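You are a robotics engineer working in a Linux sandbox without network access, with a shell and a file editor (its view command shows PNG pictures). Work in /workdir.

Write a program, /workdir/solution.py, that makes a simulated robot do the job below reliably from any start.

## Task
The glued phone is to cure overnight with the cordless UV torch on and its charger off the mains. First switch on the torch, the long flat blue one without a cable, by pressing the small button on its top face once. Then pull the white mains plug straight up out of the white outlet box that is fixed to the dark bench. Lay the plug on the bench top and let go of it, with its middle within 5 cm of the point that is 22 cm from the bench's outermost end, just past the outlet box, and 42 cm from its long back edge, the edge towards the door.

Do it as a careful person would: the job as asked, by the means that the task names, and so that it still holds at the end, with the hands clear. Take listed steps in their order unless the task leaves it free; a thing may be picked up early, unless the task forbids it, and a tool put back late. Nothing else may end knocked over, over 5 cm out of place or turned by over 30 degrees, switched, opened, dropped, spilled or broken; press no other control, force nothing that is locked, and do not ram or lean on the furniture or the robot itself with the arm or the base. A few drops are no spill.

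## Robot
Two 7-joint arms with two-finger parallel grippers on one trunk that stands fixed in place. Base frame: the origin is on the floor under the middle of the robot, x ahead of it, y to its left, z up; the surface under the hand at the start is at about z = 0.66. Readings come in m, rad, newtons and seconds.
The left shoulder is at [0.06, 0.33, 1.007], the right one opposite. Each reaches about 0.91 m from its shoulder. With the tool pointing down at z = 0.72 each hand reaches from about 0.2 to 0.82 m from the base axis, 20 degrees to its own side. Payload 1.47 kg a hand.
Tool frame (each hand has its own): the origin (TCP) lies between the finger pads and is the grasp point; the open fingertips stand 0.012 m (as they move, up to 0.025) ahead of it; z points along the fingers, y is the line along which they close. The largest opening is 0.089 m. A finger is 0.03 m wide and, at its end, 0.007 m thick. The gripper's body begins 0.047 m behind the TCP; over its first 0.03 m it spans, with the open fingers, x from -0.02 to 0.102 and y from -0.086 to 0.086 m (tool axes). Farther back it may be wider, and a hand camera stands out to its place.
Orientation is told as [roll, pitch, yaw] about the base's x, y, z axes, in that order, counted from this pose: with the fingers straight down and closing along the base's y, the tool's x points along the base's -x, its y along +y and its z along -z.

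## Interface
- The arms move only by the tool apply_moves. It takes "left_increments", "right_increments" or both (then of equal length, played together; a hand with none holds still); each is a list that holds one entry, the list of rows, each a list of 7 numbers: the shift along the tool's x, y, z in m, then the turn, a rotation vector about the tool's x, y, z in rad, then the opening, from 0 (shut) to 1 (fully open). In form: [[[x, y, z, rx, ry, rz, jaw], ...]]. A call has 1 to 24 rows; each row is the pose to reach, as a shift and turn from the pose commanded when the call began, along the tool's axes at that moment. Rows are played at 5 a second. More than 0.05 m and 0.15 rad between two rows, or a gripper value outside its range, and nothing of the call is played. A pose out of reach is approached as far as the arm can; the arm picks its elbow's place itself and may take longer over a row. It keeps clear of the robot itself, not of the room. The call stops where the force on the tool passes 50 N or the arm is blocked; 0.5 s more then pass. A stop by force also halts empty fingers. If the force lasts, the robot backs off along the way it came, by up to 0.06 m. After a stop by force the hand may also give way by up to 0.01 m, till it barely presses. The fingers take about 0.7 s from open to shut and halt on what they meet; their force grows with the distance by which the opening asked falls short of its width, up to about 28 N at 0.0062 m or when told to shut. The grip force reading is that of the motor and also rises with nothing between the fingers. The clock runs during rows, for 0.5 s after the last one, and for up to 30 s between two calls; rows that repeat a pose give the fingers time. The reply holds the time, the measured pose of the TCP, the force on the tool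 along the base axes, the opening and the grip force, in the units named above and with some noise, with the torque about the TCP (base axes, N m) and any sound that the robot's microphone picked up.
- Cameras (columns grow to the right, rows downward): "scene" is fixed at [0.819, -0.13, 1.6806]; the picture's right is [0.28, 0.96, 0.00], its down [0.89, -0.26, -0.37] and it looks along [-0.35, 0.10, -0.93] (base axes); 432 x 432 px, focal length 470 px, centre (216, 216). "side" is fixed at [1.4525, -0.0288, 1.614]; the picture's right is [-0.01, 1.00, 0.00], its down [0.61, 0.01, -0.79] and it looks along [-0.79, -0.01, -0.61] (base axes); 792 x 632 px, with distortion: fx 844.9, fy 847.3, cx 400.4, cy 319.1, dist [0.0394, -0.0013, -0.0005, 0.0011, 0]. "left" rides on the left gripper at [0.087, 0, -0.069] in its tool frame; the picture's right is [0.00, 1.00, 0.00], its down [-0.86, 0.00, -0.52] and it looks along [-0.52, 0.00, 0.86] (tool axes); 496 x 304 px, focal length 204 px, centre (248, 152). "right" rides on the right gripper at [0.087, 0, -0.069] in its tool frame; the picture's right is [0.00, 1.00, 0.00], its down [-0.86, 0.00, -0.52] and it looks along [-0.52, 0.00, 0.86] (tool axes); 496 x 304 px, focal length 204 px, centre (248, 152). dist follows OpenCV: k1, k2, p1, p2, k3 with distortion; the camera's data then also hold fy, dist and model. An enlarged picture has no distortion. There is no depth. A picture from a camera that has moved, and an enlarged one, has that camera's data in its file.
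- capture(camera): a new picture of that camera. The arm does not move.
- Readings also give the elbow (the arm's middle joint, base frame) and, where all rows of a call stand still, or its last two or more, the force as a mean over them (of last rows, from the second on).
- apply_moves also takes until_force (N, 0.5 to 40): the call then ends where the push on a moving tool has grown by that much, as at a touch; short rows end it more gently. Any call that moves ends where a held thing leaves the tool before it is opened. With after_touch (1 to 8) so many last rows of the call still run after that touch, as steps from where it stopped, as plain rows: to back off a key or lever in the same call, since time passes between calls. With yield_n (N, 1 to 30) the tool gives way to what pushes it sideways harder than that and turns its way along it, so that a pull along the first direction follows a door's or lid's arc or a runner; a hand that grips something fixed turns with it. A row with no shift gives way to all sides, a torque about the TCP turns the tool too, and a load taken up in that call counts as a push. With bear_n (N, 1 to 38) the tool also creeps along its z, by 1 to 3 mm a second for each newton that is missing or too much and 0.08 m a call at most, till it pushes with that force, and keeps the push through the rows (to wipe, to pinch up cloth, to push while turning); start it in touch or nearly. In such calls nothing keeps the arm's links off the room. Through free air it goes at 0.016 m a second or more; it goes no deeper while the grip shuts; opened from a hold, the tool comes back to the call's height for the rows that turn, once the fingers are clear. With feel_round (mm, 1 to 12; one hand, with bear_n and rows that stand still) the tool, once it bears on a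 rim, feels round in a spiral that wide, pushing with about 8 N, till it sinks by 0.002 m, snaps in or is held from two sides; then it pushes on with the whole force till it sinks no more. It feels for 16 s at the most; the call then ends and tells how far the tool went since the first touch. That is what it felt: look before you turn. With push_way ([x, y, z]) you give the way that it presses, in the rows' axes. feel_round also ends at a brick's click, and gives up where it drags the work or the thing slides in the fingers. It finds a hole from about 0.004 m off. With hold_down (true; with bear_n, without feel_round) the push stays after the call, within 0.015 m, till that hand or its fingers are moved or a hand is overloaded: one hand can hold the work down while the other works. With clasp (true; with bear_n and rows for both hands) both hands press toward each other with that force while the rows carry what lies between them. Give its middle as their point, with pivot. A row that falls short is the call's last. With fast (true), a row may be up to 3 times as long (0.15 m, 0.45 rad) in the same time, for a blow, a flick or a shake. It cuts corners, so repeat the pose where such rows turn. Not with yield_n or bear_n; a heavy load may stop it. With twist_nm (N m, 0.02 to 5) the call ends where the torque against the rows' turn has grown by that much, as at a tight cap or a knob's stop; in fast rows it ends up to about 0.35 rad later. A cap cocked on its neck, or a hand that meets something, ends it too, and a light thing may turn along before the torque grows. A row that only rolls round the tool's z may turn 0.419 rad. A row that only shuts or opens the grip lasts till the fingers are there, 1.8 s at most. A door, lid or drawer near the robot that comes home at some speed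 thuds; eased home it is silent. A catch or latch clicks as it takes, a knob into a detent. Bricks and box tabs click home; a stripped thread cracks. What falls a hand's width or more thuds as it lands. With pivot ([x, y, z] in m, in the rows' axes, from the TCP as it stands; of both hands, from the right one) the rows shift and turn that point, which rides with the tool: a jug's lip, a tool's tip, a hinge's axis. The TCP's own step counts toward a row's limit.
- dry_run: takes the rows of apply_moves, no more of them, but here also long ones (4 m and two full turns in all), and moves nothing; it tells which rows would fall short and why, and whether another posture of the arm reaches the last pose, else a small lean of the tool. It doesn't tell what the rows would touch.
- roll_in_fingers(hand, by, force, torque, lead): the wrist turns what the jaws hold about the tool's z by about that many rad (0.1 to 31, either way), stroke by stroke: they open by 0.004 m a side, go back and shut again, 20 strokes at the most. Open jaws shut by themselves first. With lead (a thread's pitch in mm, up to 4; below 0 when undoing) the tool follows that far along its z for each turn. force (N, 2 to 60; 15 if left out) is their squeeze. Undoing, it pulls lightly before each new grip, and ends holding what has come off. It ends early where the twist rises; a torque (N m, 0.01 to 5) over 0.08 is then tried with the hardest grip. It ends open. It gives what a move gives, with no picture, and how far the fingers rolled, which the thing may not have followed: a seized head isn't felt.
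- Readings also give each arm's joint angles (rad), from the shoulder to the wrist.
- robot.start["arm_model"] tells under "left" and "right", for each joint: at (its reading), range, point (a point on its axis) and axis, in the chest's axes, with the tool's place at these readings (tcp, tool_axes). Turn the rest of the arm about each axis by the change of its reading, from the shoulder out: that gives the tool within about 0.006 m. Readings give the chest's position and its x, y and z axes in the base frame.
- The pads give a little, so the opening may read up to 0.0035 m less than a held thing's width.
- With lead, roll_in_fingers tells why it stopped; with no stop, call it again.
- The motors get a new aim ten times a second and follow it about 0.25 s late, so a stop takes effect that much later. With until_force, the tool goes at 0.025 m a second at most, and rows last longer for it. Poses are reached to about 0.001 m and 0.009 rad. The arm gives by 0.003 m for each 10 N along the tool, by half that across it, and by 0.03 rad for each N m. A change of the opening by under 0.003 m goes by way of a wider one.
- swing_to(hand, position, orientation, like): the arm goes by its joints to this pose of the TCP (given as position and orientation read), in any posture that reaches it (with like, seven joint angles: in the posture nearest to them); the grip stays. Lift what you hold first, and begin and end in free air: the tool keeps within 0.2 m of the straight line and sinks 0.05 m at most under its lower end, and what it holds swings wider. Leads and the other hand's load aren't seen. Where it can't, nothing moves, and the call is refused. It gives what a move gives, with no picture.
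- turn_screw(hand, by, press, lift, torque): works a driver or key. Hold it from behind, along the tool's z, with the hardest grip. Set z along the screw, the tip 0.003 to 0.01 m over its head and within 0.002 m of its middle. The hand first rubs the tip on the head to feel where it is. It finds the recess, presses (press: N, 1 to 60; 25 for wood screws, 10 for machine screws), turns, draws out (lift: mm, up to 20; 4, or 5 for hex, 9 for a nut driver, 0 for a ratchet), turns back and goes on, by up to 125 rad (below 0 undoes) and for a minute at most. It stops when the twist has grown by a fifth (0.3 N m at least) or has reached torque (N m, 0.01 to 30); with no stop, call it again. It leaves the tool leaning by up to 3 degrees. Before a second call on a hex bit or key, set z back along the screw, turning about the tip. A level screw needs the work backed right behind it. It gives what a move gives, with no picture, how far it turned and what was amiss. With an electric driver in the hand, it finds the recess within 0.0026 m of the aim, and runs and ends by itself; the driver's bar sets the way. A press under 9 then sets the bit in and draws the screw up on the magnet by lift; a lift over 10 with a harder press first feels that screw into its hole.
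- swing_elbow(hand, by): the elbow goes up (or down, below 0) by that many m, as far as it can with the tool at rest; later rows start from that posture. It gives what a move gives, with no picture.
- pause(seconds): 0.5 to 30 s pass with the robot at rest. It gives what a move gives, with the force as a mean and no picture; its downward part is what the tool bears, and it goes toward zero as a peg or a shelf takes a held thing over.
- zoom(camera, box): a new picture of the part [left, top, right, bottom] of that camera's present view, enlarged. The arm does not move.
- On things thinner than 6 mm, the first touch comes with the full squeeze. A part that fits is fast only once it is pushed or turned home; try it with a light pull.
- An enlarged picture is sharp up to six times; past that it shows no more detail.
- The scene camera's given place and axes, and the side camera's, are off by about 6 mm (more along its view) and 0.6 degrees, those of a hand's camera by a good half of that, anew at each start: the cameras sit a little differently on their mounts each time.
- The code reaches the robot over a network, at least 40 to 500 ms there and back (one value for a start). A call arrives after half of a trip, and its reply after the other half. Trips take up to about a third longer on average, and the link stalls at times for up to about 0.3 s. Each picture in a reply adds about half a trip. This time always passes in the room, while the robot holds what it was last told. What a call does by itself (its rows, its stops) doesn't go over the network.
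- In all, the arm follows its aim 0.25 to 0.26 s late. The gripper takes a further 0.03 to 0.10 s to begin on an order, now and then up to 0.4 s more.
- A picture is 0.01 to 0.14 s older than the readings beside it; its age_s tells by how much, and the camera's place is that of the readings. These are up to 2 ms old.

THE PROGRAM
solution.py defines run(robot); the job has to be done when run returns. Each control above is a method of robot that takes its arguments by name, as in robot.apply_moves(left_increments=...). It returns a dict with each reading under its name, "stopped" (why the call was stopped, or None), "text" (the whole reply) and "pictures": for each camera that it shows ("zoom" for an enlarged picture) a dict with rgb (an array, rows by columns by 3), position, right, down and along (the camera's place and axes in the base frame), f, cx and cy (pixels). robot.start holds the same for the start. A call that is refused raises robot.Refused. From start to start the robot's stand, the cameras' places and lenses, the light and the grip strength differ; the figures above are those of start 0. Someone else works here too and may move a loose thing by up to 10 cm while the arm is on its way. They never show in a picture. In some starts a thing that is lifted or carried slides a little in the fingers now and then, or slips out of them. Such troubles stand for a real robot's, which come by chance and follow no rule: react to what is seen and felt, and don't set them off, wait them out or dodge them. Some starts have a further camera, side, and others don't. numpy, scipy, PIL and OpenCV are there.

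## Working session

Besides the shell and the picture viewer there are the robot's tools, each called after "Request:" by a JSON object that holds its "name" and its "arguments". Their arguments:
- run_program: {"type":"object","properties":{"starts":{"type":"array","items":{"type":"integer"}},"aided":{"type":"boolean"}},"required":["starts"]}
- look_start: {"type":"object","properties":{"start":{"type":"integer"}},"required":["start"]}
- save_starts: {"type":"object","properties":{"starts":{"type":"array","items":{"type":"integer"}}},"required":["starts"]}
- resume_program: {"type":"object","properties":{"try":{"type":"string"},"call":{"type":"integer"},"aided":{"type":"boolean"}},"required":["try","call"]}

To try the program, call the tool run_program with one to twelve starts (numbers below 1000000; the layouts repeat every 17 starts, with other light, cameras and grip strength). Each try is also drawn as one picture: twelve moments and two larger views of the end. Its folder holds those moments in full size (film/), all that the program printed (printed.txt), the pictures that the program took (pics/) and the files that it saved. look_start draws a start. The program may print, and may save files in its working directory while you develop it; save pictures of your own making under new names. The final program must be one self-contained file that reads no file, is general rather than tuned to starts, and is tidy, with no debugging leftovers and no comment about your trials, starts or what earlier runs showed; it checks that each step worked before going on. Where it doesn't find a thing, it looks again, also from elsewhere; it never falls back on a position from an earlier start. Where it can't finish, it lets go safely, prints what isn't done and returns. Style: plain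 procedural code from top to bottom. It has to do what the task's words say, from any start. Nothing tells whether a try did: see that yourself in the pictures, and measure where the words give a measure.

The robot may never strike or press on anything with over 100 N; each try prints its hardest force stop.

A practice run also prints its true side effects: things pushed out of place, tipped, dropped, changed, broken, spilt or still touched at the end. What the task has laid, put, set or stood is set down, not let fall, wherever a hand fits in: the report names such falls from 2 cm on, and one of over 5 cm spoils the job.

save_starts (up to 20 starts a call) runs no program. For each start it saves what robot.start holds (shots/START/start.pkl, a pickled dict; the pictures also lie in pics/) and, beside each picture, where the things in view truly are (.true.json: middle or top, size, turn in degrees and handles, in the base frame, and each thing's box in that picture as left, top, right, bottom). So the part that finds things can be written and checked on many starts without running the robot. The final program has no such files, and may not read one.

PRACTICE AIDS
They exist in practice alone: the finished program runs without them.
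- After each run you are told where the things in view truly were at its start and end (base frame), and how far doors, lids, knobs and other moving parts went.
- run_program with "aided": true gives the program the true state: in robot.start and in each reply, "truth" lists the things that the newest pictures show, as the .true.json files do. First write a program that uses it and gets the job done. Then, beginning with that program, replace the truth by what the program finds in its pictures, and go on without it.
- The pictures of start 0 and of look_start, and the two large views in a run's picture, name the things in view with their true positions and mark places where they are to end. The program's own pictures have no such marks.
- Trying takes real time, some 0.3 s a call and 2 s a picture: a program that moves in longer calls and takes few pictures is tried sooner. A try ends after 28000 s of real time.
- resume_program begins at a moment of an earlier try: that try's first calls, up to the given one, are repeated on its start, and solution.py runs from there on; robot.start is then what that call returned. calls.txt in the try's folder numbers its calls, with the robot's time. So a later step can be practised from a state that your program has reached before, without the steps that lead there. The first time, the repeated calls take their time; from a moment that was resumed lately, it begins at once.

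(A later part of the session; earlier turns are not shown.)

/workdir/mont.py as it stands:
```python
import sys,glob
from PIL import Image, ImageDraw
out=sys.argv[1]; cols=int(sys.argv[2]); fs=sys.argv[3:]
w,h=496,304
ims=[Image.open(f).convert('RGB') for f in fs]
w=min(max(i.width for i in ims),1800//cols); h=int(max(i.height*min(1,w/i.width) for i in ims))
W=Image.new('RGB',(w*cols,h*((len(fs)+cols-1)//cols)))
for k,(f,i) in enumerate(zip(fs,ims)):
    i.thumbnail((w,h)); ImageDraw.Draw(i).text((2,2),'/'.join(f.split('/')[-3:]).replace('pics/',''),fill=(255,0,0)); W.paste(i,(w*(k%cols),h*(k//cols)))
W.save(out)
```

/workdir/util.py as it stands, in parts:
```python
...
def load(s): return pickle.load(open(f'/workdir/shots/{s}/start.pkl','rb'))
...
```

Request:
{"name": "run_program", "arguments": {"starts": [4101,5212,6323,7434,8545,9656,10767,21878,32989,43090,54111,65222]}}

```text
start 4101: the program ran to its end; ended at 256 s after 154 calls; force stops 0; side effects: none; picture: runs/045_start4101/film.png
truly, at the start (base frame, m): uv torch button middle [0.47, 0.123, 0.786], slid to -0.0 (shut 0.0, open 0.002); charger plug middle [0.705, -0.25, 0.802], turned -90.0 degrees; steel spudger middle [0.448, 0.041, 0.804], turned 121.0 degrees; uv curing torch middle [0.485, 0.11, 0.776], turned -79.0 degrees; rubber band middle [0.554, 0.139, 0.791], turned -101.0 degrees; gold usb plug middle [0.426, 0.033, 0.78], turned -85.0 degrees; brown usb-c plug middle [0.445, 0.132, 0.769], turned -76.0 degrees; smartphone middle [0.556, 0.155, 0.791], turned -99.0 degrees; usb charger middle [0.481, 0.018, 0.781], turned -85.0 degrees; red backing film middle [0.415, 0.16, 0.77], turned -90.0 degrees; cream usb plug middle [0.428, 0.011, 0.78],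 turned -85.0 degrees; round opening pick middle [0.395, 0.15, 0.77], turned -90.0 degrees; green screwdriver middle [0.447, 0.056, 0.765], turned -83.0 degrees; dirty usb cable middle [0.404, 0.183, 0.771]; white usb plug middle [0.43, -0.008, 0.78], turned -85.0 degrees; blue bit holder middle [0.396, 0.061, 0.763], turned -71.0 degrees
truly, at the end (base frame, m): uv torch button middle [0.47, 0.122, 0.786], slid to -0.0 (shut 0.0, open 0.002); charger plug middle [0.63, -0.142, 0.781], turned -21.0 degrees; dead board middle [0.73, -0.12, 0.761], turned -84.0 degrees; charger cord middle [0.559, -0.11, 0.773]; donor board middle [0.73, -0.05, 0.761], turned -87.0 degrees; soldering iron middle [0.317, 0.263, 0.776], turned -23.0 degrees; shield can middle [0.374, 0.366, 0.772], turned -83.0 degrees; sim holder middle [0.35, 0.374, 0.772], turned -83.0 degrees; white usb-a plug middle [0.649, -0.012, 0.764], turned -117.0 degrees; phone main board middle [0.372, 0.383, 0.771], turned -83.0 degrees; soldering mat middle [0.464, 0.322, 0.768], turned -83.0 degrees; dirty usb cable middle [0.404, 0.183, 0.771]; red rubbing stone middle [0.493, 0.281, 0.776], turned -82.0 degrees; flux tin middle [0.503, 0.254, 0.786], turned -90.0 degrees; keypad phone board middle [0.483, 0.346, 0.771], turned -30.0 degrees; tweezer leaf middle [0.353, 0.451, 0.775], turned to -0.0 degrees (shut 0.0, open 10.0)
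truly, parts that move: uv torch button slides from 0 (shut) to 2 (open) mm: -0 at the start, -0 to 1.5 on the way, -0 at the end; tweezer leaf turns from 0 (shut) to 10 (open) degrees: -0 at the start, -0 to -0 on the way, -0 at the end
The plug is 13.5 cm from its place.
The fingers have lost the plug; looking for it.
Not done: the torch is on, but the plug was not seen lying at its place on the bench (the plug was not found).

start 5212: the program ran to its end; ended at 205 s after 119 calls; force stops 0; side effects: none; picture: runs/045_start5212/film.png
truly, at the start (base frame, m): uv torch button middle [0.47, 0.123, 0.786], slid to -0.0 (shut 0.0, open 0.002); charger plug middle [0.705, -0.25, 0.802], turned -90.0 degrees; steel spudger middle [0.448, 0.041, 0.804], turned 121.0 degrees; charger cord middle [0.596, -0.117, 0.78]; uv curing torch middle [0.485, 0.11, 0.776], turned -79.0 degrees; rubber band middle [0.554, 0.139, 0.791], turned -101.0 degrees; brown usb-c plug middle [0.445, 0.132, 0.769], turned -76.0 degrees; red backing film middle [0.415, 0.16, 0.77], turned -90.0 degrees; smartphone middle [0.556, 0.155, 0.791], turned -99.0 degrees; round opening pick middle [0.395, 0.15, 0.77], turned -90.0 degrees; dirty usb cable middle [0.404, 0.183, 0.771]; gold usb plug middle [0.426, 0.033, 0.78], turned -85.0 degrees; rubber block middle [0.548, 0.178, 0.778], turned -100.0 degrees; usb charger middle [0.481, 0.018, 0.781], turned -85.0 degrees; flux tin middle [0.503, 0.254, 0.786], turned -90.0 degrees; green screwdriver middle [0.447, 0.056, 0.765], turned -83.0 degrees
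truly, at the end (base frame, m): uv torch button middle [0.47, 0.123, 0.786], slid to -0.0 (shut 0.0, open 0.002); charger plug middle [0.624, -0.15, 0.782], turned -26.0 degrees; charger cord middle [0.555, -0.111, 0.772]; white usb-a plug middle [0.649, -0.012, 0.764], turned -117.0 degrees; dead board middle [0.73, -0.12, 0.761], turned -84.0 degrees; cleaning rag middle [0.598, 0.024, 0.764]; donor board middle [0.73, -0.05, 0.761], turned -87.0 degrees; wire offcut middle [0.543, 0.026, 0.762], turned -90.0 degrees; usb charger middle [0.481, 0.018, 0.781], turned -85.0 degrees; white usb plug middle [0.43, -0.008, 0.78], turned -85.0 degrees; steel spudger middle [0.448, 0.041, 0.804], turned 121.0 degrees; wire offcut middle [0.561, 0.062, 0.762], turned -90.0 degrees; cream usb plug middle [0.428, 0.011, 0.78], turned -85.0 degrees; wire offcut middle [0.594, 0.075, 0.764], turned -153.0 degrees; rubber foot middle [0.432, 0.022, 0.763], turned -90.0 degrees; gold usb plug middle [0.426, 0.033, 0.78], turned -85.0 degrees
truly, parts that move: uv torch button slides from 0 (shut) to 2 (open) mm: -0 at the start, -0 to 1.5 on the way, -0 at the end; tweezer leaf turns from 0 (shut) to 10 (open) degrees: -0 at the start, -0 to -0 on the way, -0 at the end
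Done: the torch is on, and the plug lies at its place on the bench.

start 6323: the program ran to its end; ended at 249 s after 120 calls; force stops 0; side effects: none; picture: runs/045_start6323/film.png
truly, at the start (base frame, m): uv torch button middle [0.47, 0.173, 0.786], slid to -0.0 (shut 0.0, open 0.002); charger plug middle [0.705, -0.2, 0.802], turned -90.0 degrees; steel spudger middle [0.448, 0.091, 0.804], turned 121.0 degrees; uv curing torch middle [0.485, 0.16, 0.776], turned -79.0 degrees; brown usb-c plug middle [0.445, 0.182, 0.769], turned -76.0 degrees; gold usb plug middle [0.426, 0.083, 0.78], turned -85.0 degrees; red backing film middle [0.415, 0.21, 0.77], turned -90.0 degrees; round opening pick middle [0.395, 0.2, 0.77], turned -90.0 degrees; rubber band middle [0.554, 0.189, 0.791], turned -101.0 degrees; dirty usb cable middle [0.404, 0.233, 0.771]; cream usb plug middle [0.428, 0.061, 0.78], turned -85.0 degrees; usb charger middle [0.481, 0.068, 0.781], turned -85.0 degrees; green screwdriver middle [0.447, 0.106, 0.765], turned -83.0 degrees; smartphone middle [0.556, 0.205, 0.791], turned -99.0 degrees; blue bit holder middle [0.396, 0.111, 0.763], turned -71.0 degrees; white usb plug middle [0.43, 0.042, 0.78], turned -85.0 degrees
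truly, at the end (base frame, m): uv torch button middle [0.47, 0.173, 0.786], slid to -0.0 (shut 0.0, open 0.002); charger plug middle [0.637, -0.086, 0.781], turned -21.0 degrees; charger cord middle [0.562, -0.058, 0.774]; white usb-a plug middle [0.649, 0.038, 0.764], turned -117.0 degrees; dead board middle [0.73, -0.07, 0.761], turned -84.0 degrees; cleaning rag middle [0.598, 0.074, 0.764]; donor board middle [0.73, 0.0, 0.761], turned -87.0 degrees; wire offcut middle [0.543, 0.076, 0.762], turned -90.0 degrees; usb charger middle [0.481, 0.068, 0.781], turned -85.0 degrees; white usb plug middle [0.43, 0.042, 0.78], turned -85.0 degrees; steel spudger middle [0.448, 0.091, 0.804], turned 121.0 degrees; wire offcut middle [0.561, 0.112, 0.762], turned -90.0 degrees; wire offcut middle [0.594, 0.125, 0.764], turned -153.0 degrees; cream usb plug middle [0.428, 0.061, 0.78], turned -85.0 degrees; pull tab middle [0.553, 0.141, 0.767], turned -90.0 degrees; rubber foot middle [0.432, 0.072, 0.763], turned -90.0 degrees
truly, parts that move: uv torch button slides from 0 (shut) to 2 (open) mm: -0 at the start, -0 to 1.5 on the way, -0 at the end
Done: the torch is on, and the plug lies at its place on the bench.

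start 7434: the program ran to its end; ended at 223 s after 126 calls; force stops 0; side effects: none; picture: runs/045_start7434/film.png
truly, at the start (base frame, m): uv torch button middle [0.47, 0.173, 0.786], slid to -0.0 (shut 0.0, open 0.002); charger plug middle [0.705, -0.2, 0.802], turned -90.0 degrees; steel spudger middle [0.448, 0.091, 0.804], turned 121.0 degrees; gold usb plug middle [0.426, 0.083, 0.78], turned -85.0 degrees; usb charger middle [0.481, 0.068, 0.781], turned -85.0 degrees; cream usb plug middle [0.428, 0.061, 0.78], turned -85.0 degrees; uv curing torch middle [0.485, 0.16, 0.776], turned -79.0 degrees; white usb plug middle [0.43, 0.042, 0.78], turned -85.0 degrees; green screwdriver middle [0.447, 0.106, 0.765], turned -83.0 degrees; brown usb-c plug middle [0.445, 0.182, 0.769], turned -76.0 degrees; blue bit holder middle [0.396, 0.111, 0.763], turned -71.0 degrees; rubber band middle [0.554, 0.189, 0.791], turned -101.0 degrees; foil scrap middle [0.417, 0.07, 0.761], turned -90.0 degrees; round opening pick middle [0.395, 0.2, 0.77], turned -90.0 degrees; red backing film middle [0.415, 0.21, 0.77], turned -90.0 degrees; smartphone middle [0.556, 0.205, 0.791], turned -99.0 degrees
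truly, at the end (base frame, m): uv torch button middle [0.47, 0.173, 0.786], slid to -0.0 (shut 0.0, open 0.002); charger plug middle [0.637, -0.091, 0.781], turned -23.0 degrees; charger cord middle [0.562, -0.059, 0.774]; white usb-a plug middle [0.649, 0.038, 0.764], turned -117.0 degrees; dead board middle [0.73, -0.07, 0.761], turned -84.0 degrees; cleaning rag middle [0.598, 0.074, 0.764]; donor board middle [0.73, 0.0, 0.761], turned -87.0 degrees; wire offcut middle [0.543, 0.076, 0.762], turned -90.0 degrees; usb charger middle [0.481, 0.068, 0.781], turned -85.0 degrees; white usb plug middle [0.43, 0.042, 0.78], turned -85.0 degrees; steel spudger middle [0.448, 0.091, 0.804], turned 121.0 degrees; wire offcut middle [0.561, 0.112, 0.762], turned -90.0 degrees; cream usb plug middle [0.428, 0.061, 0.78], turned -85.0 degrees; wire offcut middle [0.594, 0.125, 0.764], turned -153.0 degrees; gold usb plug middle [0.426, 0.083, 0.78], turned -85.0 degrees; rubber foot middle [0.432, 0.072, 0.763], turned -90.0 degrees
truly, parts that move: uv torch button slides from 0 (shut) to 2 (open) mm: -0 at the start, -0 to 1.5 on the way, -0 at the end
Done: the torch is on, and the plug lies at its place on the bench.

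start 8545: the program ran to its end; ended at 260 s after 125 calls; force stops 0; side effects: none; picture: runs/045_start8545/film.png
truly, at the start (base frame, m): uv torch button middle [0.47, 0.173, 0.786], slid to -0.0 (shut 0.0, open 0.002); charger plug middle [0.705, -0.2, 0.802], turned -90.0 degrees; steel spudger middle [0.448, 0.091, 0.804], turned 121.0 degrees; gold usb plug middle [0.426, 0.083, 0.78], turned -85.0 degrees; glue tube middle [0.342, 0.088, 0.775], turned -93.0 degrees; cream usb plug middle [0.428, 0.061, 0.78], turned -85.0 degrees; round opening pick middle [0.395, 0.2, 0.77], turned -90.0 degrees; black usb-c plug middle [0.361, 0.112, 0.763], turned -86.0 degrees; blue bit holder middle [0.396, 0.111, 0.763], turned -71.0 degrees; red backing film middle [0.415, 0.21, 0.77], turned -90.0 degrees; white usb plug middle [0.43, 0.042, 0.78], turned -85.0 degrees; green screwdriver middle [0.447, 0.106, 0.765], turned -83.0 degrees; brown usb-c plug middle [0.445, 0.182, 0.769], turned -76.0 degrees; dirty usb cable middle [0.404, 0.233, 0.771]; uv curing torch middle [0.485, 0.16, 0.776], turned -79.0 degrees; glue cap middle [0.284, 0.091, 0.767], turned -93.0 degrees
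truly, at the end (base frame, m): uv torch button middle [0.47, 0.173, 0.786], slid to -0.0 (shut 0.0, open 0.002); charger plug middle [0.622, -0.093, 0.781], turned -21.0 degrees; charger cord middle [0.555, -0.059, 0.774]; white usb-a plug middle [0.649, 0.038, 0.764], turned -117.0 degrees; dead board middle [0.73, -0.07, 0.761], turned -84.0 degrees; cleaning rag middle [0.598, 0.074, 0.764]; wire offcut middle [0.543, 0.076, 0.762], turned -90.0 degrees; usb charger middle [0.481, 0.068, 0.781], turned -85.0 degrees; donor board middle [0.73, 0.0, 0.761], turned -87.0 degrees; white usb plug middle [0.43, 0.042, 0.78], turned -85.0 degrees; steel spudger middle [0.448, 0.091, 0.804], turned 121.0 degrees; cream usb plug middle [0.428, 0.061, 0.78], turned -85.0 degrees; wire offcut middle [0.561, 0.112, 0.762], turned -90.0 degrees; wire offcut middle [0.594, 0.125, 0.764], turned -153.0 degrees; rubber foot middle [0.432, 0.072, 0.763], turned -90.0 degrees; gold usb plug middle [0.426, 0.083, 0.78], turned -85.0 degrees
truly, parts that move: uv torch button slides from 0 (shut) to 2 (open) mm: -0 at the start, -0 to 1.5 on the way, -0 at the end
Done: the torch is on, and the plug lies at its place on the bench.

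start 9656: the program ran to its end; ended at 200 s after 117 calls; force stops 0; side effects: none; picture: runs/045_start9656/film.png
truly, at the start (base frame, m): uv torch button middle [0.52, 0.173, 0.786], slid to -0.0 (shut 0.0, open 0.002); charger plug middle [0.755, -0.2, 0.802], turned -90.0 degrees; steel spudger middle [0.498, 0.091, 0.804], turned 121.0 degrees; red backing film middle [0.465, 0.21, 0.77], turned -90.0 degrees; round opening pick middle [0.445, 0.2, 0.77], turned -90.0 degrees; dirty usb cable middle [0.454, 0.233, 0.771]; brown usb-c plug middle [0.495, 0.182, 0.769], turned -76.0 degrees; uv curing torch middle [0.535, 0.16, 0.776], turned -79.0 degrees; gold usb plug middle [0.476, 0.083, 0.78], turned -85.0 degrees; blue bit holder middle [0.446, 0.111, 0.763], turned -71.0 degrees; green screwdriver middle [0.497, 0.106, 0.765], turned -83.0 degrees; black usb-c plug middle [0.411, 0.112, 0.763], turned -86.0 degrees; rubber band middle [0.604, 0.189, 0.791], turned -101.0 degrees; smartphone middle [0.606, 0.205, 0.791], turned -99.0 degrees; cream usb plug middle [0.478, 0.061, 0.78], turned -85.0 degrees; glue tube middle [0.392, 0.088, 0.775], turned -93.0 degrees
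truly, at the end (base frame, m): uv torch button middle [0.52, 0.173, 0.786], slid to -0.0 (shut 0.0, open 0.002); charger plug middle [0.676, -0.096, 0.781], turned -22.0 degrees; charger cord middle [0.607, -0.06, 0.773]; white usb-a plug middle [0.699, 0.038, 0.764], turned -117.0 degrees; dead board middle [0.78, -0.07, 0.761], turned -84.0 degrees; cleaning rag middle [0.648, 0.074, 0.764]; donor board middle [0.78, 0.0, 0.761], turned -87.0 degrees; wire offcut middle [0.593, 0.076, 0.762], turned -90.0 degrees; usb charger middle [0.531, 0.068, 0.781], turned -85.0 degrees; white usb plug middle [0.48, 0.042, 0.78], turned -85.0 degrees; steel spudger middle [0.498, 0.091, 0.804], turned 121.0 degrees; wire offcut middle [0.611, 0.112, 0.762], turned -90.0 degrees; cream usb plug middle [0.478, 0.061, 0.78], turned -85.0 degrees; wire offcut middle [0.644, 0.125, 0.764], turned -153.0 degrees; rubber foot middle [0.482, 0.072, 0.763], turned -90.0 degrees; gold usb plug middle [0.476, 0.083, 0.78], turned -85.0 degrees
truly, parts that move: uv torch button slides from 0 (shut) to 2 (open) mm: -0 at the start, -0 to 1.5 on the way, -0 at the end; tweezer leaf turns from 0 (shut) to 10 (open) degrees: -0 at the start, -0 to -0 on the way, -0 at the end
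Done: the torch is on, and the plug lies at its place on the bench.

start 10767: the program ran to its end; ended at 235 s after 120 calls; force stops 0; side effects: none; picture: runs/045_start10767/film.png
truly, at the start (base frame, m): uv torch button middle [0.52, 0.173, 0.786], slid to -0.0 (shut 0.0, open 0.002); charger plug middle [0.755, -0.2, 0.802], turned -90.0 degrees; steel spudger middle [0.498, 0.091, 0.804], turned 121.0 degrees; glue tube middle [0.392, 0.088, 0.775], turned -93.0 degrees; glue cap middle [0.334, 0.091, 0.767], turned -93.0 degrees; black usb-c plug middle [0.411, 0.112, 0.763], turned -86.0 degrees; round opening pick middle [0.445, 0.2, 0.77], turned -90.0 degrees; gold usb plug middle [0.476, 0.083, 0.78], turned -85.0 degrees; blue bit holder middle [0.446, 0.111, 0.763], turned -71.0 degrees; gold usb-c plug middle [0.388, 0.053, 0.763], turned -96.0 degrees; cream usb plug middle [0.478, 0.061, 0.78], turned -85.0 degrees; red backing film middle [0.465, 0.21, 0.77], turned -90.0 degrees; dirty usb cable middle [0.454, 0.233, 0.771]; white usb plug middle [0.48, 0.042, 0.78], turned -85.0 degrees; green screwdriver middle [0.497, 0.106, 0.765], turned -83.0 degrees; brown usb-c plug middle [0.495, 0.182, 0.769], turned -76.0 degrees
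truly, at the end (base frame, m): uv torch button middle [0.52, 0.173, 0.786], slid to -0.0 (shut 0.0, open 0.002); charger plug middle [0.679, -0.087, 0.781], turned -19.0 degrees; charger cord middle [0.609, -0.059, 0.773]; white usb-a plug middle [0.699, 0.038, 0.764], turned -117.0 degrees; dead board middle [0.78, -0.07, 0.761], turned -84.0 degrees; cleaning rag middle [0.648, 0.074, 0.764]; donor board middle [0.78, 0.0, 0.761], turned -87.0 degrees; wire offcut middle [0.593, 0.076, 0.762], turned -90.0 degrees; usb charger middle [0.531, 0.068, 0.781], turned -85.0 degrees; white usb plug middle [0.48, 0.042, 0.78], turned -85.0 degrees; steel spudger middle [0.498, 0.091, 0.804], turned 121.0 degrees; wire offcut middle [0.611, 0.112, 0.762], turned -90.0 degrees; cream usb plug middle [0.478, 0.061, 0.78], turned -85.0 degrees; wire offcut middle [0.644, 0.124, 0.764], turned -153.0 degrees; rubber foot middle [0.482, 0.072, 0.763], turned -90.0 degrees; gold usb plug middle [0.476, 0.083, 0.78], turned -85.0 degrees
truly, parts that move: uv torch button slides from 0 (shut) to 2 (open) mm: -0 at the start, -0 to 1.5 on the way, -0 at the end; tweezer leaf turns from 0 (shut) to 10 (open) degrees: -0 at the start, -0 to -0 on the way, -0 at the end
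Done: the torch is on, and the plug lies at its place on the bench.

start 21878: the program ran to its end; ended at 236 s after 117 calls; force stops 0; side effects: none; picture: runs/045_start21878/film.png
truly, at the start (base frame, m): uv torch button middle [0.47, 0.173, 0.786], slid to -0.0 (shut 0.0, open 0.002); charger plug middle [0.705, -0.2, 0.802], turned -90.0 degrees; steel spudger middle [0.448, 0.091, 0.804], turned 121.0 degrees; gold usb plug middle [0.426, 0.083, 0.78], turned -85.0 degrees; glue tube middle [0.342, 0.088, 0.775], turned -93.0 degrees; cream usb plug middle [0.428, 0.061, 0.78], turned -85.0 degrees; round opening pick middle [0.395, 0.2, 0.77], turned -90.0 degrees; black usb-c plug middle [0.361, 0.112, 0.763], turned -86.0 degrees; blue bit holder middle [0.396, 0.111, 0.763], turned -71.0 degrees; white usb plug middle [0.43, 0.042, 0.78], turned -85.0 degrees; red backing film middle [0.415, 0.21, 0.77], turned -90.0 degrees; green screwdriver middle [0.447, 0.106, 0.765], turned -83.0 degrees; brown usb-c plug middle [0.445, 0.182, 0.769], turned -76.0 degrees; uv curing torch middle [0.485, 0.16, 0.776], turned -79.0 degrees; dirty usb cable middle [0.404, 0.233, 0.771]; glue cap middle [0.284, 0.091, 0.767], turned -93.0 degrees
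truly, at the end (base frame, m): uv torch button middle [0.47, 0.173, 0.786], slid to -0.0 (shut 0.0, open 0.002); charger plug middle [0.629, -0.092, 0.781], turned -23.0 degrees; charger cord middle [0.558, -0.059, 0.773]; white usb-a plug middle [0.649, 0.038, 0.764], turned -117.0 degrees; dead board middle [0.73, -0.07, 0.761], turned -84.0 degrees; cleaning rag middle [0.598, 0.074, 0.764]; donor board middle [0.73, 0.0, 0.761], turned -87.0 degrees; wire offcut middle [0.543, 0.076, 0.762], turned -90.0 degrees; usb charger middle [0.481, 0.068, 0.781], turned -85.0 degrees; white usb plug middle [0.43, 0.042, 0.78], turned -85.0 degrees; steel spudger middle [0.448, 0.091, 0.804], turned 121.0 degrees; wire offcut middle [0.561, 0.112, 0.762], turned -90.0 degrees; cream usb plug middle [0.428, 0.061, 0.78], turned -85.0 degrees; wire offcut middle [0.594, 0.125, 0.764], turned -153.0 degrees; rubber foot middle [0.432, 0.072, 0.763], turned -90.0 degrees; gold usb plug middle [0.426, 0.083, 0.78], turned -85.0 degrees
truly, parts that move: uv torch button slides from 0 (shut) to 2 (open) mm: -0 at the start, -0 to 1.5 on the way, -0 at the end
Done: the torch is on, and the plug lies at its place on the bench.

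start 32989: the program ran to its end; ended at 222 s after 128 calls; force stops 0; side effects: none; picture: runs/045_start32989/film.png
truly, at the start (base frame, m): uv torch button middle [0.52, 0.173, 0.786], slid to -0.0 (shut 0.0, open 0.002); charger plug middle [0.755, -0.2, 0.802], turned -90.0 degrees; steel spudger middle [0.498, 0.091, 0.804], turned 121.0 degrees; round opening pick middle [0.445, 0.2, 0.77], turned -90.0 degrees; red backing film middle [0.465, 0.21, 0.77], turned -90.0 degrees; gold usb plug middle [0.476, 0.083, 0.78], turned -85.0 degrees; dirty usb cable middle [0.454, 0.233, 0.771]; brown usb-c plug middle [0.495, 0.182, 0.769], turned -76.0 degrees; uv curing torch middle [0.535, 0.16, 0.776], turned -79.0 degrees; glue tube middle [0.392, 0.088, 0.775], turned -93.0 degrees; blue bit holder middle [0.446, 0.111, 0.763], turned -71.0 degrees; black usb-c plug middle [0.411, 0.112, 0.763], turned -86.0 degrees; cream usb plug middle [0.478, 0.061, 0.78], turned -85.0 degrees; green screwdriver middle [0.497, 0.106, 0.765], turned -83.0 degrees; cable tag middle [0.395, 0.105, 0.762], turned -90.0 degrees; white usb plug middle [0.48, 0.042, 0.78], turned -85.0 degrees
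truly, at the end (base frame, m): uv torch button middle [0.52, 0.173, 0.786], slid to -0.0 (shut 0.0, open 0.002); charger plug middle [0.676, -0.086, 0.781], turned -19.0 degrees; charger cord middle [0.609, -0.058, 0.774]; white usb-a plug middle [0.699, 0.038, 0.764], turned -117.0 degrees; dead board middle [0.78, -0.07, 0.761], turned -84.0 degrees; cleaning rag middle [0.648, 0.074, 0.764]; wire offcut middle [0.593, 0.076, 0.762], turned -90.0 degrees; usb charger middle [0.531, 0.068, 0.781], turned -85.0 degrees; donor board middle [0.78, 0.0, 0.761], turned -87.0 degrees; white usb plug middle [0.48, 0.042, 0.78], turned -85.0 degrees; steel spudger middle [0.498, 0.091, 0.804], turned 121.0 degrees; wire offcut middle [0.611, 0.112, 0.762], turned -90.0 degrees; cream usb plug middle [0.478, 0.061, 0.78], turned -85.0 degrees; wire offcut middle [0.644, 0.125, 0.764], turned -153.0 degrees; gold usb plug middle [0.476, 0.083, 0.78], turned -85.0 degrees; rubber foot middle [0.482, 0.072, 0.763], turned -90.0 degrees
truly, parts that move: uv torch button slides from 0 (shut) to 2 (open) mm: -0 at the start, -0 to 1.5 on the way, -0 at the end; tweezer leaf turns from 0 (shut) to 10 (open) degrees: -0 at the start, -0 to -0 on the way, -0 at the end
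Done: the torch is on, and the plug lies at its place on the bench.

start 43090: the program ran to its end; ended at 190 s after 104 calls; force stops 0; side effects: none; picture: runs/045_start43090/film.png
truly, at the start (base frame, m): uv torch button middle [0.47, 0.123, 0.786], slid to -0.0 (shut 0.0, open 0.002); charger plug middle [0.705, -0.25, 0.802], turned -90.0 degrees; steel spudger middle [0.448, 0.041, 0.804], turned 121.0 degrees; charger cord middle [0.596, -0.117, 0.78]; round opening pick middle [0.395, 0.15, 0.77], turned -90.0 degrees; gold usb plug middle [0.426, 0.033, 0.78], turned -85.0 degrees; red backing film middle [0.415, 0.16, 0.77], turned -90.0 degrees; glue tube middle [0.342, 0.038, 0.775], turned -93.0 degrees; dirty usb cable middle [0.404, 0.183, 0.771]; brown usb-c plug middle [0.445, 0.132, 0.769], turned -76.0 degrees; cream usb plug middle [0.428, 0.011, 0.78], turned -85.0 degrees; uv curing torch middle [0.485, 0.11, 0.776], turned -79.0 degrees; black usb-c plug middle [0.361, 0.062, 0.763], turned -86.0 degrees; blue bit holder middle [0.396, 0.061, 0.763], turned -71.0 degrees; cable tag middle [0.345, 0.055, 0.762], turned -90.0 degrees; green screwdriver middle [0.447, 0.056, 0.765], turned -83.0 degrees
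truly, at the end (base frame, m): uv torch button middle [0.47, 0.123, 0.786], slid to -0.0 (shut 0.0, open 0.002); charger plug middle [0.635, -0.138, 0.781], turned -19.0 degrees; charger cord middle [0.562, -0.109, 0.774]; white usb-a plug middle [0.649, -0.012, 0.764], turned -117.0 degrees; dead board middle [0.73, -0.12, 0.761], turned -84.0 degrees; cleaning rag middle [0.598, 0.024, 0.764]; donor board middle [0.73, -0.05, 0.761], turned -87.0 degrees; wire offcut middle [0.543, 0.026, 0.762], turned -90.0 degrees; usb charger middle [0.481, 0.018, 0.781], turned -85.0 degrees; white usb plug middle [0.43, -0.008, 0.78], turned -85.0 degrees; steel spudger middle [0.448, 0.041, 0.804], turned 121.0 degrees; wire offcut middle [0.561, 0.062, 0.762], turned -90.0 degrees; cream usb plug middle [0.428, 0.011, 0.78], turned -85.0 degrees; wire offcut middle [0.594, 0.075, 0.764], turned -153.0 degrees; rubber foot middle [0.432, 0.022, 0.763], turned -90.0 degrees; gold usb plug middle [0.426, 0.033, 0.78], turned -85.0 degrees
truly, parts that move: uv torch button slides from 0 (shut) to 2 (open) mm: -0 at the start, -0 to 1.5 on the way, -0 at the end; tweezer leaf turns from 0 (shut) to 10 (open) degrees: -0 at the start, -0 to -0 on the way, -0 at the end
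Done: the torch is on, and the plug lies at its place on the bench.

start 54111: the program ran to its end; ended at 198 s after 114 calls; force stops 0; side effects: none; picture: runs/045_start54111/film.png
truly, at the start (base frame, m): uv torch button middle [0.52, 0.173, 0.786], slid to -0.0 (shut 0.0, open 0.002); charger plug middle [0.755, -0.2, 0.802], turned -90.0 degrees; steel spudger middle [0.498, 0.091, 0.804], turned 121.0 degrees; round opening pick middle [0.445, 0.2, 0.77], turned -90.0 degrees; red backing film middle [0.465, 0.21, 0.77], turned -90.0 degrees; dirty usb cable middle [0.454, 0.233, 0.771]; brown usb-c plug middle [0.495, 0.182, 0.769], turned -76.0 degrees; gold usb plug middle [0.476, 0.083, 0.78], turned -85.0 degrees; uv curing torch middle [0.535, 0.16, 0.776], turned -79.0 degrees; black usb-c plug middle [0.411, 0.112, 0.763], turned -86.0 degrees; glue tube middle [0.392, 0.088, 0.775], turned -93.0 degrees; blue bit holder middle [0.446, 0.111, 0.763], turned -71.0 degrees; cable tag middle [0.395, 0.105, 0.762], turned -90.0 degrees; green screwdriver middle [0.497, 0.106, 0.765], turned -83.0 degrees; cream usb plug middle [0.478, 0.061, 0.78], turned -85.0 degrees; soldering iron middle [0.367, 0.313, 0.776], turned -23.0 degrees
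truly, at the end (base frame, m): uv torch button middle [0.52, 0.173, 0.786], slid to -0.0 (shut 0.0, open 0.002); charger plug middle [0.679, -0.099, 0.781], turned -25.0 degrees; charger cord middle [0.607, -0.061, 0.773]; white usb-a plug middle [0.699, 0.038, 0.764], turned -117.0 degrees; dead board middle [0.78, -0.07, 0.761], turned -84.0 degrees; cleaning rag middle [0.648, 0.074, 0.764]; donor board middle [0.78, 0.0, 0.761], turned -87.0 degrees; wire offcut middle [0.593, 0.076, 0.762], turned -90.0 degrees; usb charger middle [0.531, 0.068, 0.781], turned -85.0 degrees; white usb plug middle [0.48, 0.042, 0.78], turned -85.0 degrees; steel spudger middle [0.498, 0.091, 0.804], turned 121.0 degrees; wire offcut middle [0.611, 0.112, 0.762], turned -90.0 degrees; cream usb plug middle [0.478, 0.061, 0.78], turned -85.0 degrees; wire offcut middle [0.644, 0.125, 0.764], turned -153.0 degrees; rubber foot middle [0.482, 0.072, 0.763], turned -90.0 degrees; gold usb plug middle [0.476, 0.083, 0.78], turned -85.0 degrees
truly, parts that move: uv torch button slides from 0 (shut) to 2 (open) mm: -0 at the start, -0 to 1.5 on the way, -0 at the end
Done: the torch is on, and the plug lies at its place on the bench.

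start 65222: the program ran to its end; ended at 216 s after 123 calls; force stops 0; side effects: none; picture: runs/045_start65222/film.png
truly, at the start (base frame, m): uv torch button middle [0.47, 0.123, 0.786], slid to -0.0 (shut 0.0, open 0.002); charger plug middle [0.705, -0.25, 0.802], turned -90.0 degrees; steel spudger middle [0.448, 0.041, 0.804], turned 121.0 degrees; uv curing torch middle [0.485, 0.11, 0.776], turned -79.0 degrees; gold usb plug middle [0.426, 0.033, 0.78], turned -85.0 degrees; usb charger middle [0.481, 0.018, 0.781], turned -85.0 degrees; cream usb plug middle [0.428, 0.011, 0.78], turned -85.0 degrees; rubber band middle [0.554, 0.139, 0.791], turned -101.0 degrees; brown usb-c plug middle [0.445, 0.132, 0.769], turned -76.0 degrees; white usb plug middle [0.43, -0.008, 0.78], turned -85.0 degrees; smartphone middle [0.556, 0.155, 0.791], turned -99.0 degrees; green screwdriver middle [0.447, 0.056, 0.765], turned -83.0 degrees; red backing film middle [0.415, 0.16, 0.77], turned -90.0 degrees; round opening pick middle [0.395, 0.15, 0.77], turned -90.0 degrees; blue bit holder middle [0.396, 0.061, 0.763], turned -71.0 degrees; foil scrap middle [0.417, 0.02, 0.761], turned -90.0 degrees
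truly, at the end (base frame, m): uv torch button middle [0.47, 0.122, 0.786], slid to -0.0 (shut 0.0, open 0.002); charger plug middle [0.627, -0.147, 0.781], turned -24.0 degrees; charger cord middle [0.557, -0.111, 0.772]; white usb-a plug middle [0.649, -0.012, 0.764], turned -117.0 degrees; dead board middle [0.73, -0.12, 0.761], turned -84.0 degrees; cleaning rag middle [0.598, 0.024, 0.764]; donor board middle [0.73, -0.05, 0.761], turned -87.0 degrees; wire offcut middle [0.543, 0.026, 0.762], turned -90.0 degrees; usb charger middle [0.481, 0.018, 0.781], turned -85.0 degrees; white usb plug middle [0.43, -0.008, 0.78], turned -85.0 degrees; steel spudger middle [0.448, 0.041, 0.804], turned 121.0 degrees; wire offcut middle [0.561, 0.062, 0.762], turned -90.0 degrees; cream usb plug middle [0.428, 0.011, 0.78], turned -85.0 degrees; wire offcut middle [0.594, 0.075, 0.764], turned -153.0 degrees; rubber foot middle [0.432, 0.022, 0.763], turned -90.0 degrees; gold usb plug middle [0.426, 0.033, 0.78], turned -85.0 degrees
truly, parts that move: uv torch button slides from 0 (shut) to 2 (open) mm: -0 at the start, -0 to 1.5 on the way, -0 at the end; tweezer leaf turns from 0 (shut) to 10 (open) degrees: -0 at the start, -0 to -0 on the way, -0 at the end
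Done: the torch is on, and the plug lies at its place on the bench.
```

```bash
cd /workdir && ls runs/045_start4101/pics/*right.png | tail -12 && python mont.py pics/m4101.png 2 $(ls runs/045_start4101/pics/*right.png | tail -11 | head -6); cat util.py | head -30
```

```text
runs/045_start4101/pics/146_right.png
runs/045_start4101/pics/148_right.png
runs/045_start4101/pics/150_right.png
runs/045_start4101/pics/152_right.png
runs/045_start4101/pics/155_right.png
runs/045_start4101/pics/168_right.png
runs/045_start4101/pics/170_right.png
runs/045_start4101/pics/172_right.png
runs/045_start4101/pics/174_right.png
runs/045_start4101/pics/176_right.png
runs/045_start4101/pics/178_right.png
runs/045_start4101/pics/180_right.png
import numpy as np, cv2, pickle, json
from PIL import Image
def load(s): return pickle.load(open(f'/workdir/shots/{s}/start.pkl','rb'))
def loadpic(path):
    c=json.load(open(path.replace('.png','.json')))
    c['rgb']=np.array(Image.open(path).convert('RGB'))
    return c
def project(c,P):
    d=np.asarray(P,float)-np.asarray(c['position'])
    z=d@np.asarray(c['along']); x=d@np.asarray(c['right'])/z; y=d@np.asarray(c['down'])/z
    if c.get('dist') is not None:
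        k1,k2,p1,p2,k3=c['dist']; r=x*x+y*y; g=1+k1*r+k2*r*r+k3*r**3
        x,y=x*g+2*p1*x*y+p2*(r+2*x*x), y*g+p1*(r+2*y*y)+2*p2*x*y
    u=c['f']*x+c['cx']; v=c.get('fy',c['f'])*y+c['cy']
    u=np.where(z>0,u,-1e4)
    return u,v
def ortho(c,x0,x1,y0,y1,z,res):
    xs=np.arange(x0,x1,res); ys=np.arange(y0,y1,res)
    X,Y=np.meshgrid(xs,ys,indexing='ij')
    u,v=project(c,np.stack([X,Y,np.full_like(X,z)],-1))
    return cv2.remap(c['rgb'],(u-.5).astype('f4'),(v-.5).astype('f4'),cv2.INTER_LINEAR)
def grid(im,x0,x1,y0,y1,res,step=0.1):
    im=im.copy()
    for x in np.arange(np.ceil(x0/step)*step,x1,step):
        r=int(round((x-x0)/res)); cv2.line(im,(0,r),(im.shape[1],r),(255,255,0),1); cv2.putText(im,f'{x:.2f}',(2,r-2),0,.4,(255,0,0),1)
    for y in np.arange(np.ceil(y0/step)*step,y1,step):
        r=int(round((y-y0)/res)); cv2.line(im,(r,0),(r,im.shape[0]),(255,255,0),1); cv2.putText(im,f'{y:.2f}',(r+2,12),0,.4,(255,0,0),1)
    return im
def ray(c,u,v):
    d=np.asarray(c['along'])+(u-c['cx'])/c['f']*np.asarray(c['right'])+(v-c['cy'])/c.get('fy',c['f'])*np.asarray(c['down'])
```

View /workdir/pics/m4101.png

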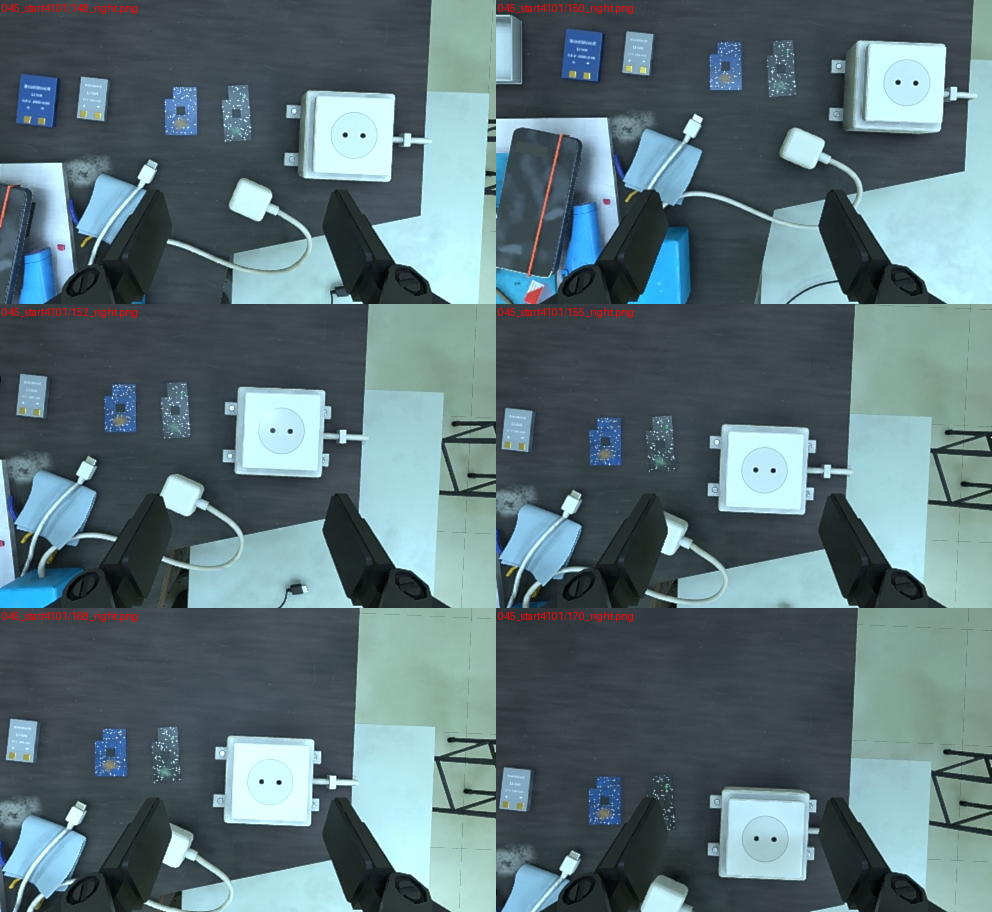

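```bash
cd /workdir && cat off.py | head -30; cat > t20.py <<'E'
import numpy as np, cv2, glob, solution as S, off
from solution import *
for n in (146,148,150,152,155,168):
    p=off.load(f'runs/045_start4101/pics/{n}_right.png') if hasattr(off,'load') else None
    print(n,p is not None)
E
grep -n "^def " off.py; sed -n 1,25p t18.py
```

```text
import importlib,glob,json,numpy as np,cv2
from util import loadpic,sheet,log
import solution as S
from solution import *
M=np.array([[0,1,0],[-0.857,0,-0.515],[-0.515,0,0.857]]); CAMP=np.array([0.087,0,-0.069])
class Fake:
    def __init__(s,c): s.c=c
    def capture(s,camera): return {'pictures':{camera:s.c}}
def pic(c,w=0.089,base=None):
    if isinstance(c,str): c=loadpic(c)
    c={k:(np.array(v) if isinstance(v,list) else v) for k,v in c.items()}
    b=c if base is None else base
    R=np.array([b['right'],b['down'],b['along']]).T@M
    R=Rotation.from_matrix(R).as_matrix()
    NOW.update({'left_position':b['position']-R@CAMP,'left_orientation':Rotation.from_matrix(R@DOWN).as_euler('xyz'),'left_grip_width':w})
    return take_picture(Fake(c),'left')
def u8(v): 
    im=(v['rgb']*255).astype('u1'); im[~v['seen']]//=2; return im
def outline(im,m,col=(255,0,0)):
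    cs,_=cv2.findContours(m.astype('u1'),cv2.RETR_LIST,cv2.CHAIN_APPROX_NONE); cv2.drawContours(im,cs,-1,col,1); return im
def T(tr,n): return [t for t in tr if t['name']==n][0]
9:def pic(c,w=0.089,base=None):
17:def u8(v): 
19:def outline(im,m,col=(255,0,0)):
21:def T(tr,n): return [t for t in tr if t['name']==n][0]
from off import *
import sys,io,contextlib
for s in (105,201,202,203,207,208):
    fs=sorted(glob.glob(f'runs/023_start{s}/pics/*right.png'))[5:]
    last=None
    for f in fs:
        p=pic(f)
        if last is not None and np.linalg.norm(last-p['position'])<0.001: continue
        last=p['position']; spot=np.append(last[:2],0.82)
        b=io.StringIO()
        with contextlib.redirect_stdout(b):
            found=plugs_on_box(top_view(p,np.array({105:[.742,-.2,.82],207:[.742,-.2,.82],201:[.695,-.25,.81],208:[.695,-.25,.82]}.get(s,[.69,-.2,.82])),0.11,0.001),3.9)+plugs_on_bench(top_view(p,spot-[0,0,0.02],0.16,0.001),3.9)
        plug = min(found, default=None, key=lambda part: apart(part["middle"], spot)+ 2 * abs(part["length"] - PLUG_LENGTH) + 2 * abs(part["width"] - PLUG_WIDTH))
        far=[q['middle'][:2].round(2).tolist() for q in found if apart(q['middle'],plug['middle'])>0.015]
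        print(s,b.getvalue(),plug and (plug['middle'].round(3).tolist(),round(np.degrees(plug['angle'])),(1000*(plug['grasp']-plug['middle']))[:2].round().tolist(),round(plug['length'],3),round(plug['fill'],2)),far or '')
```

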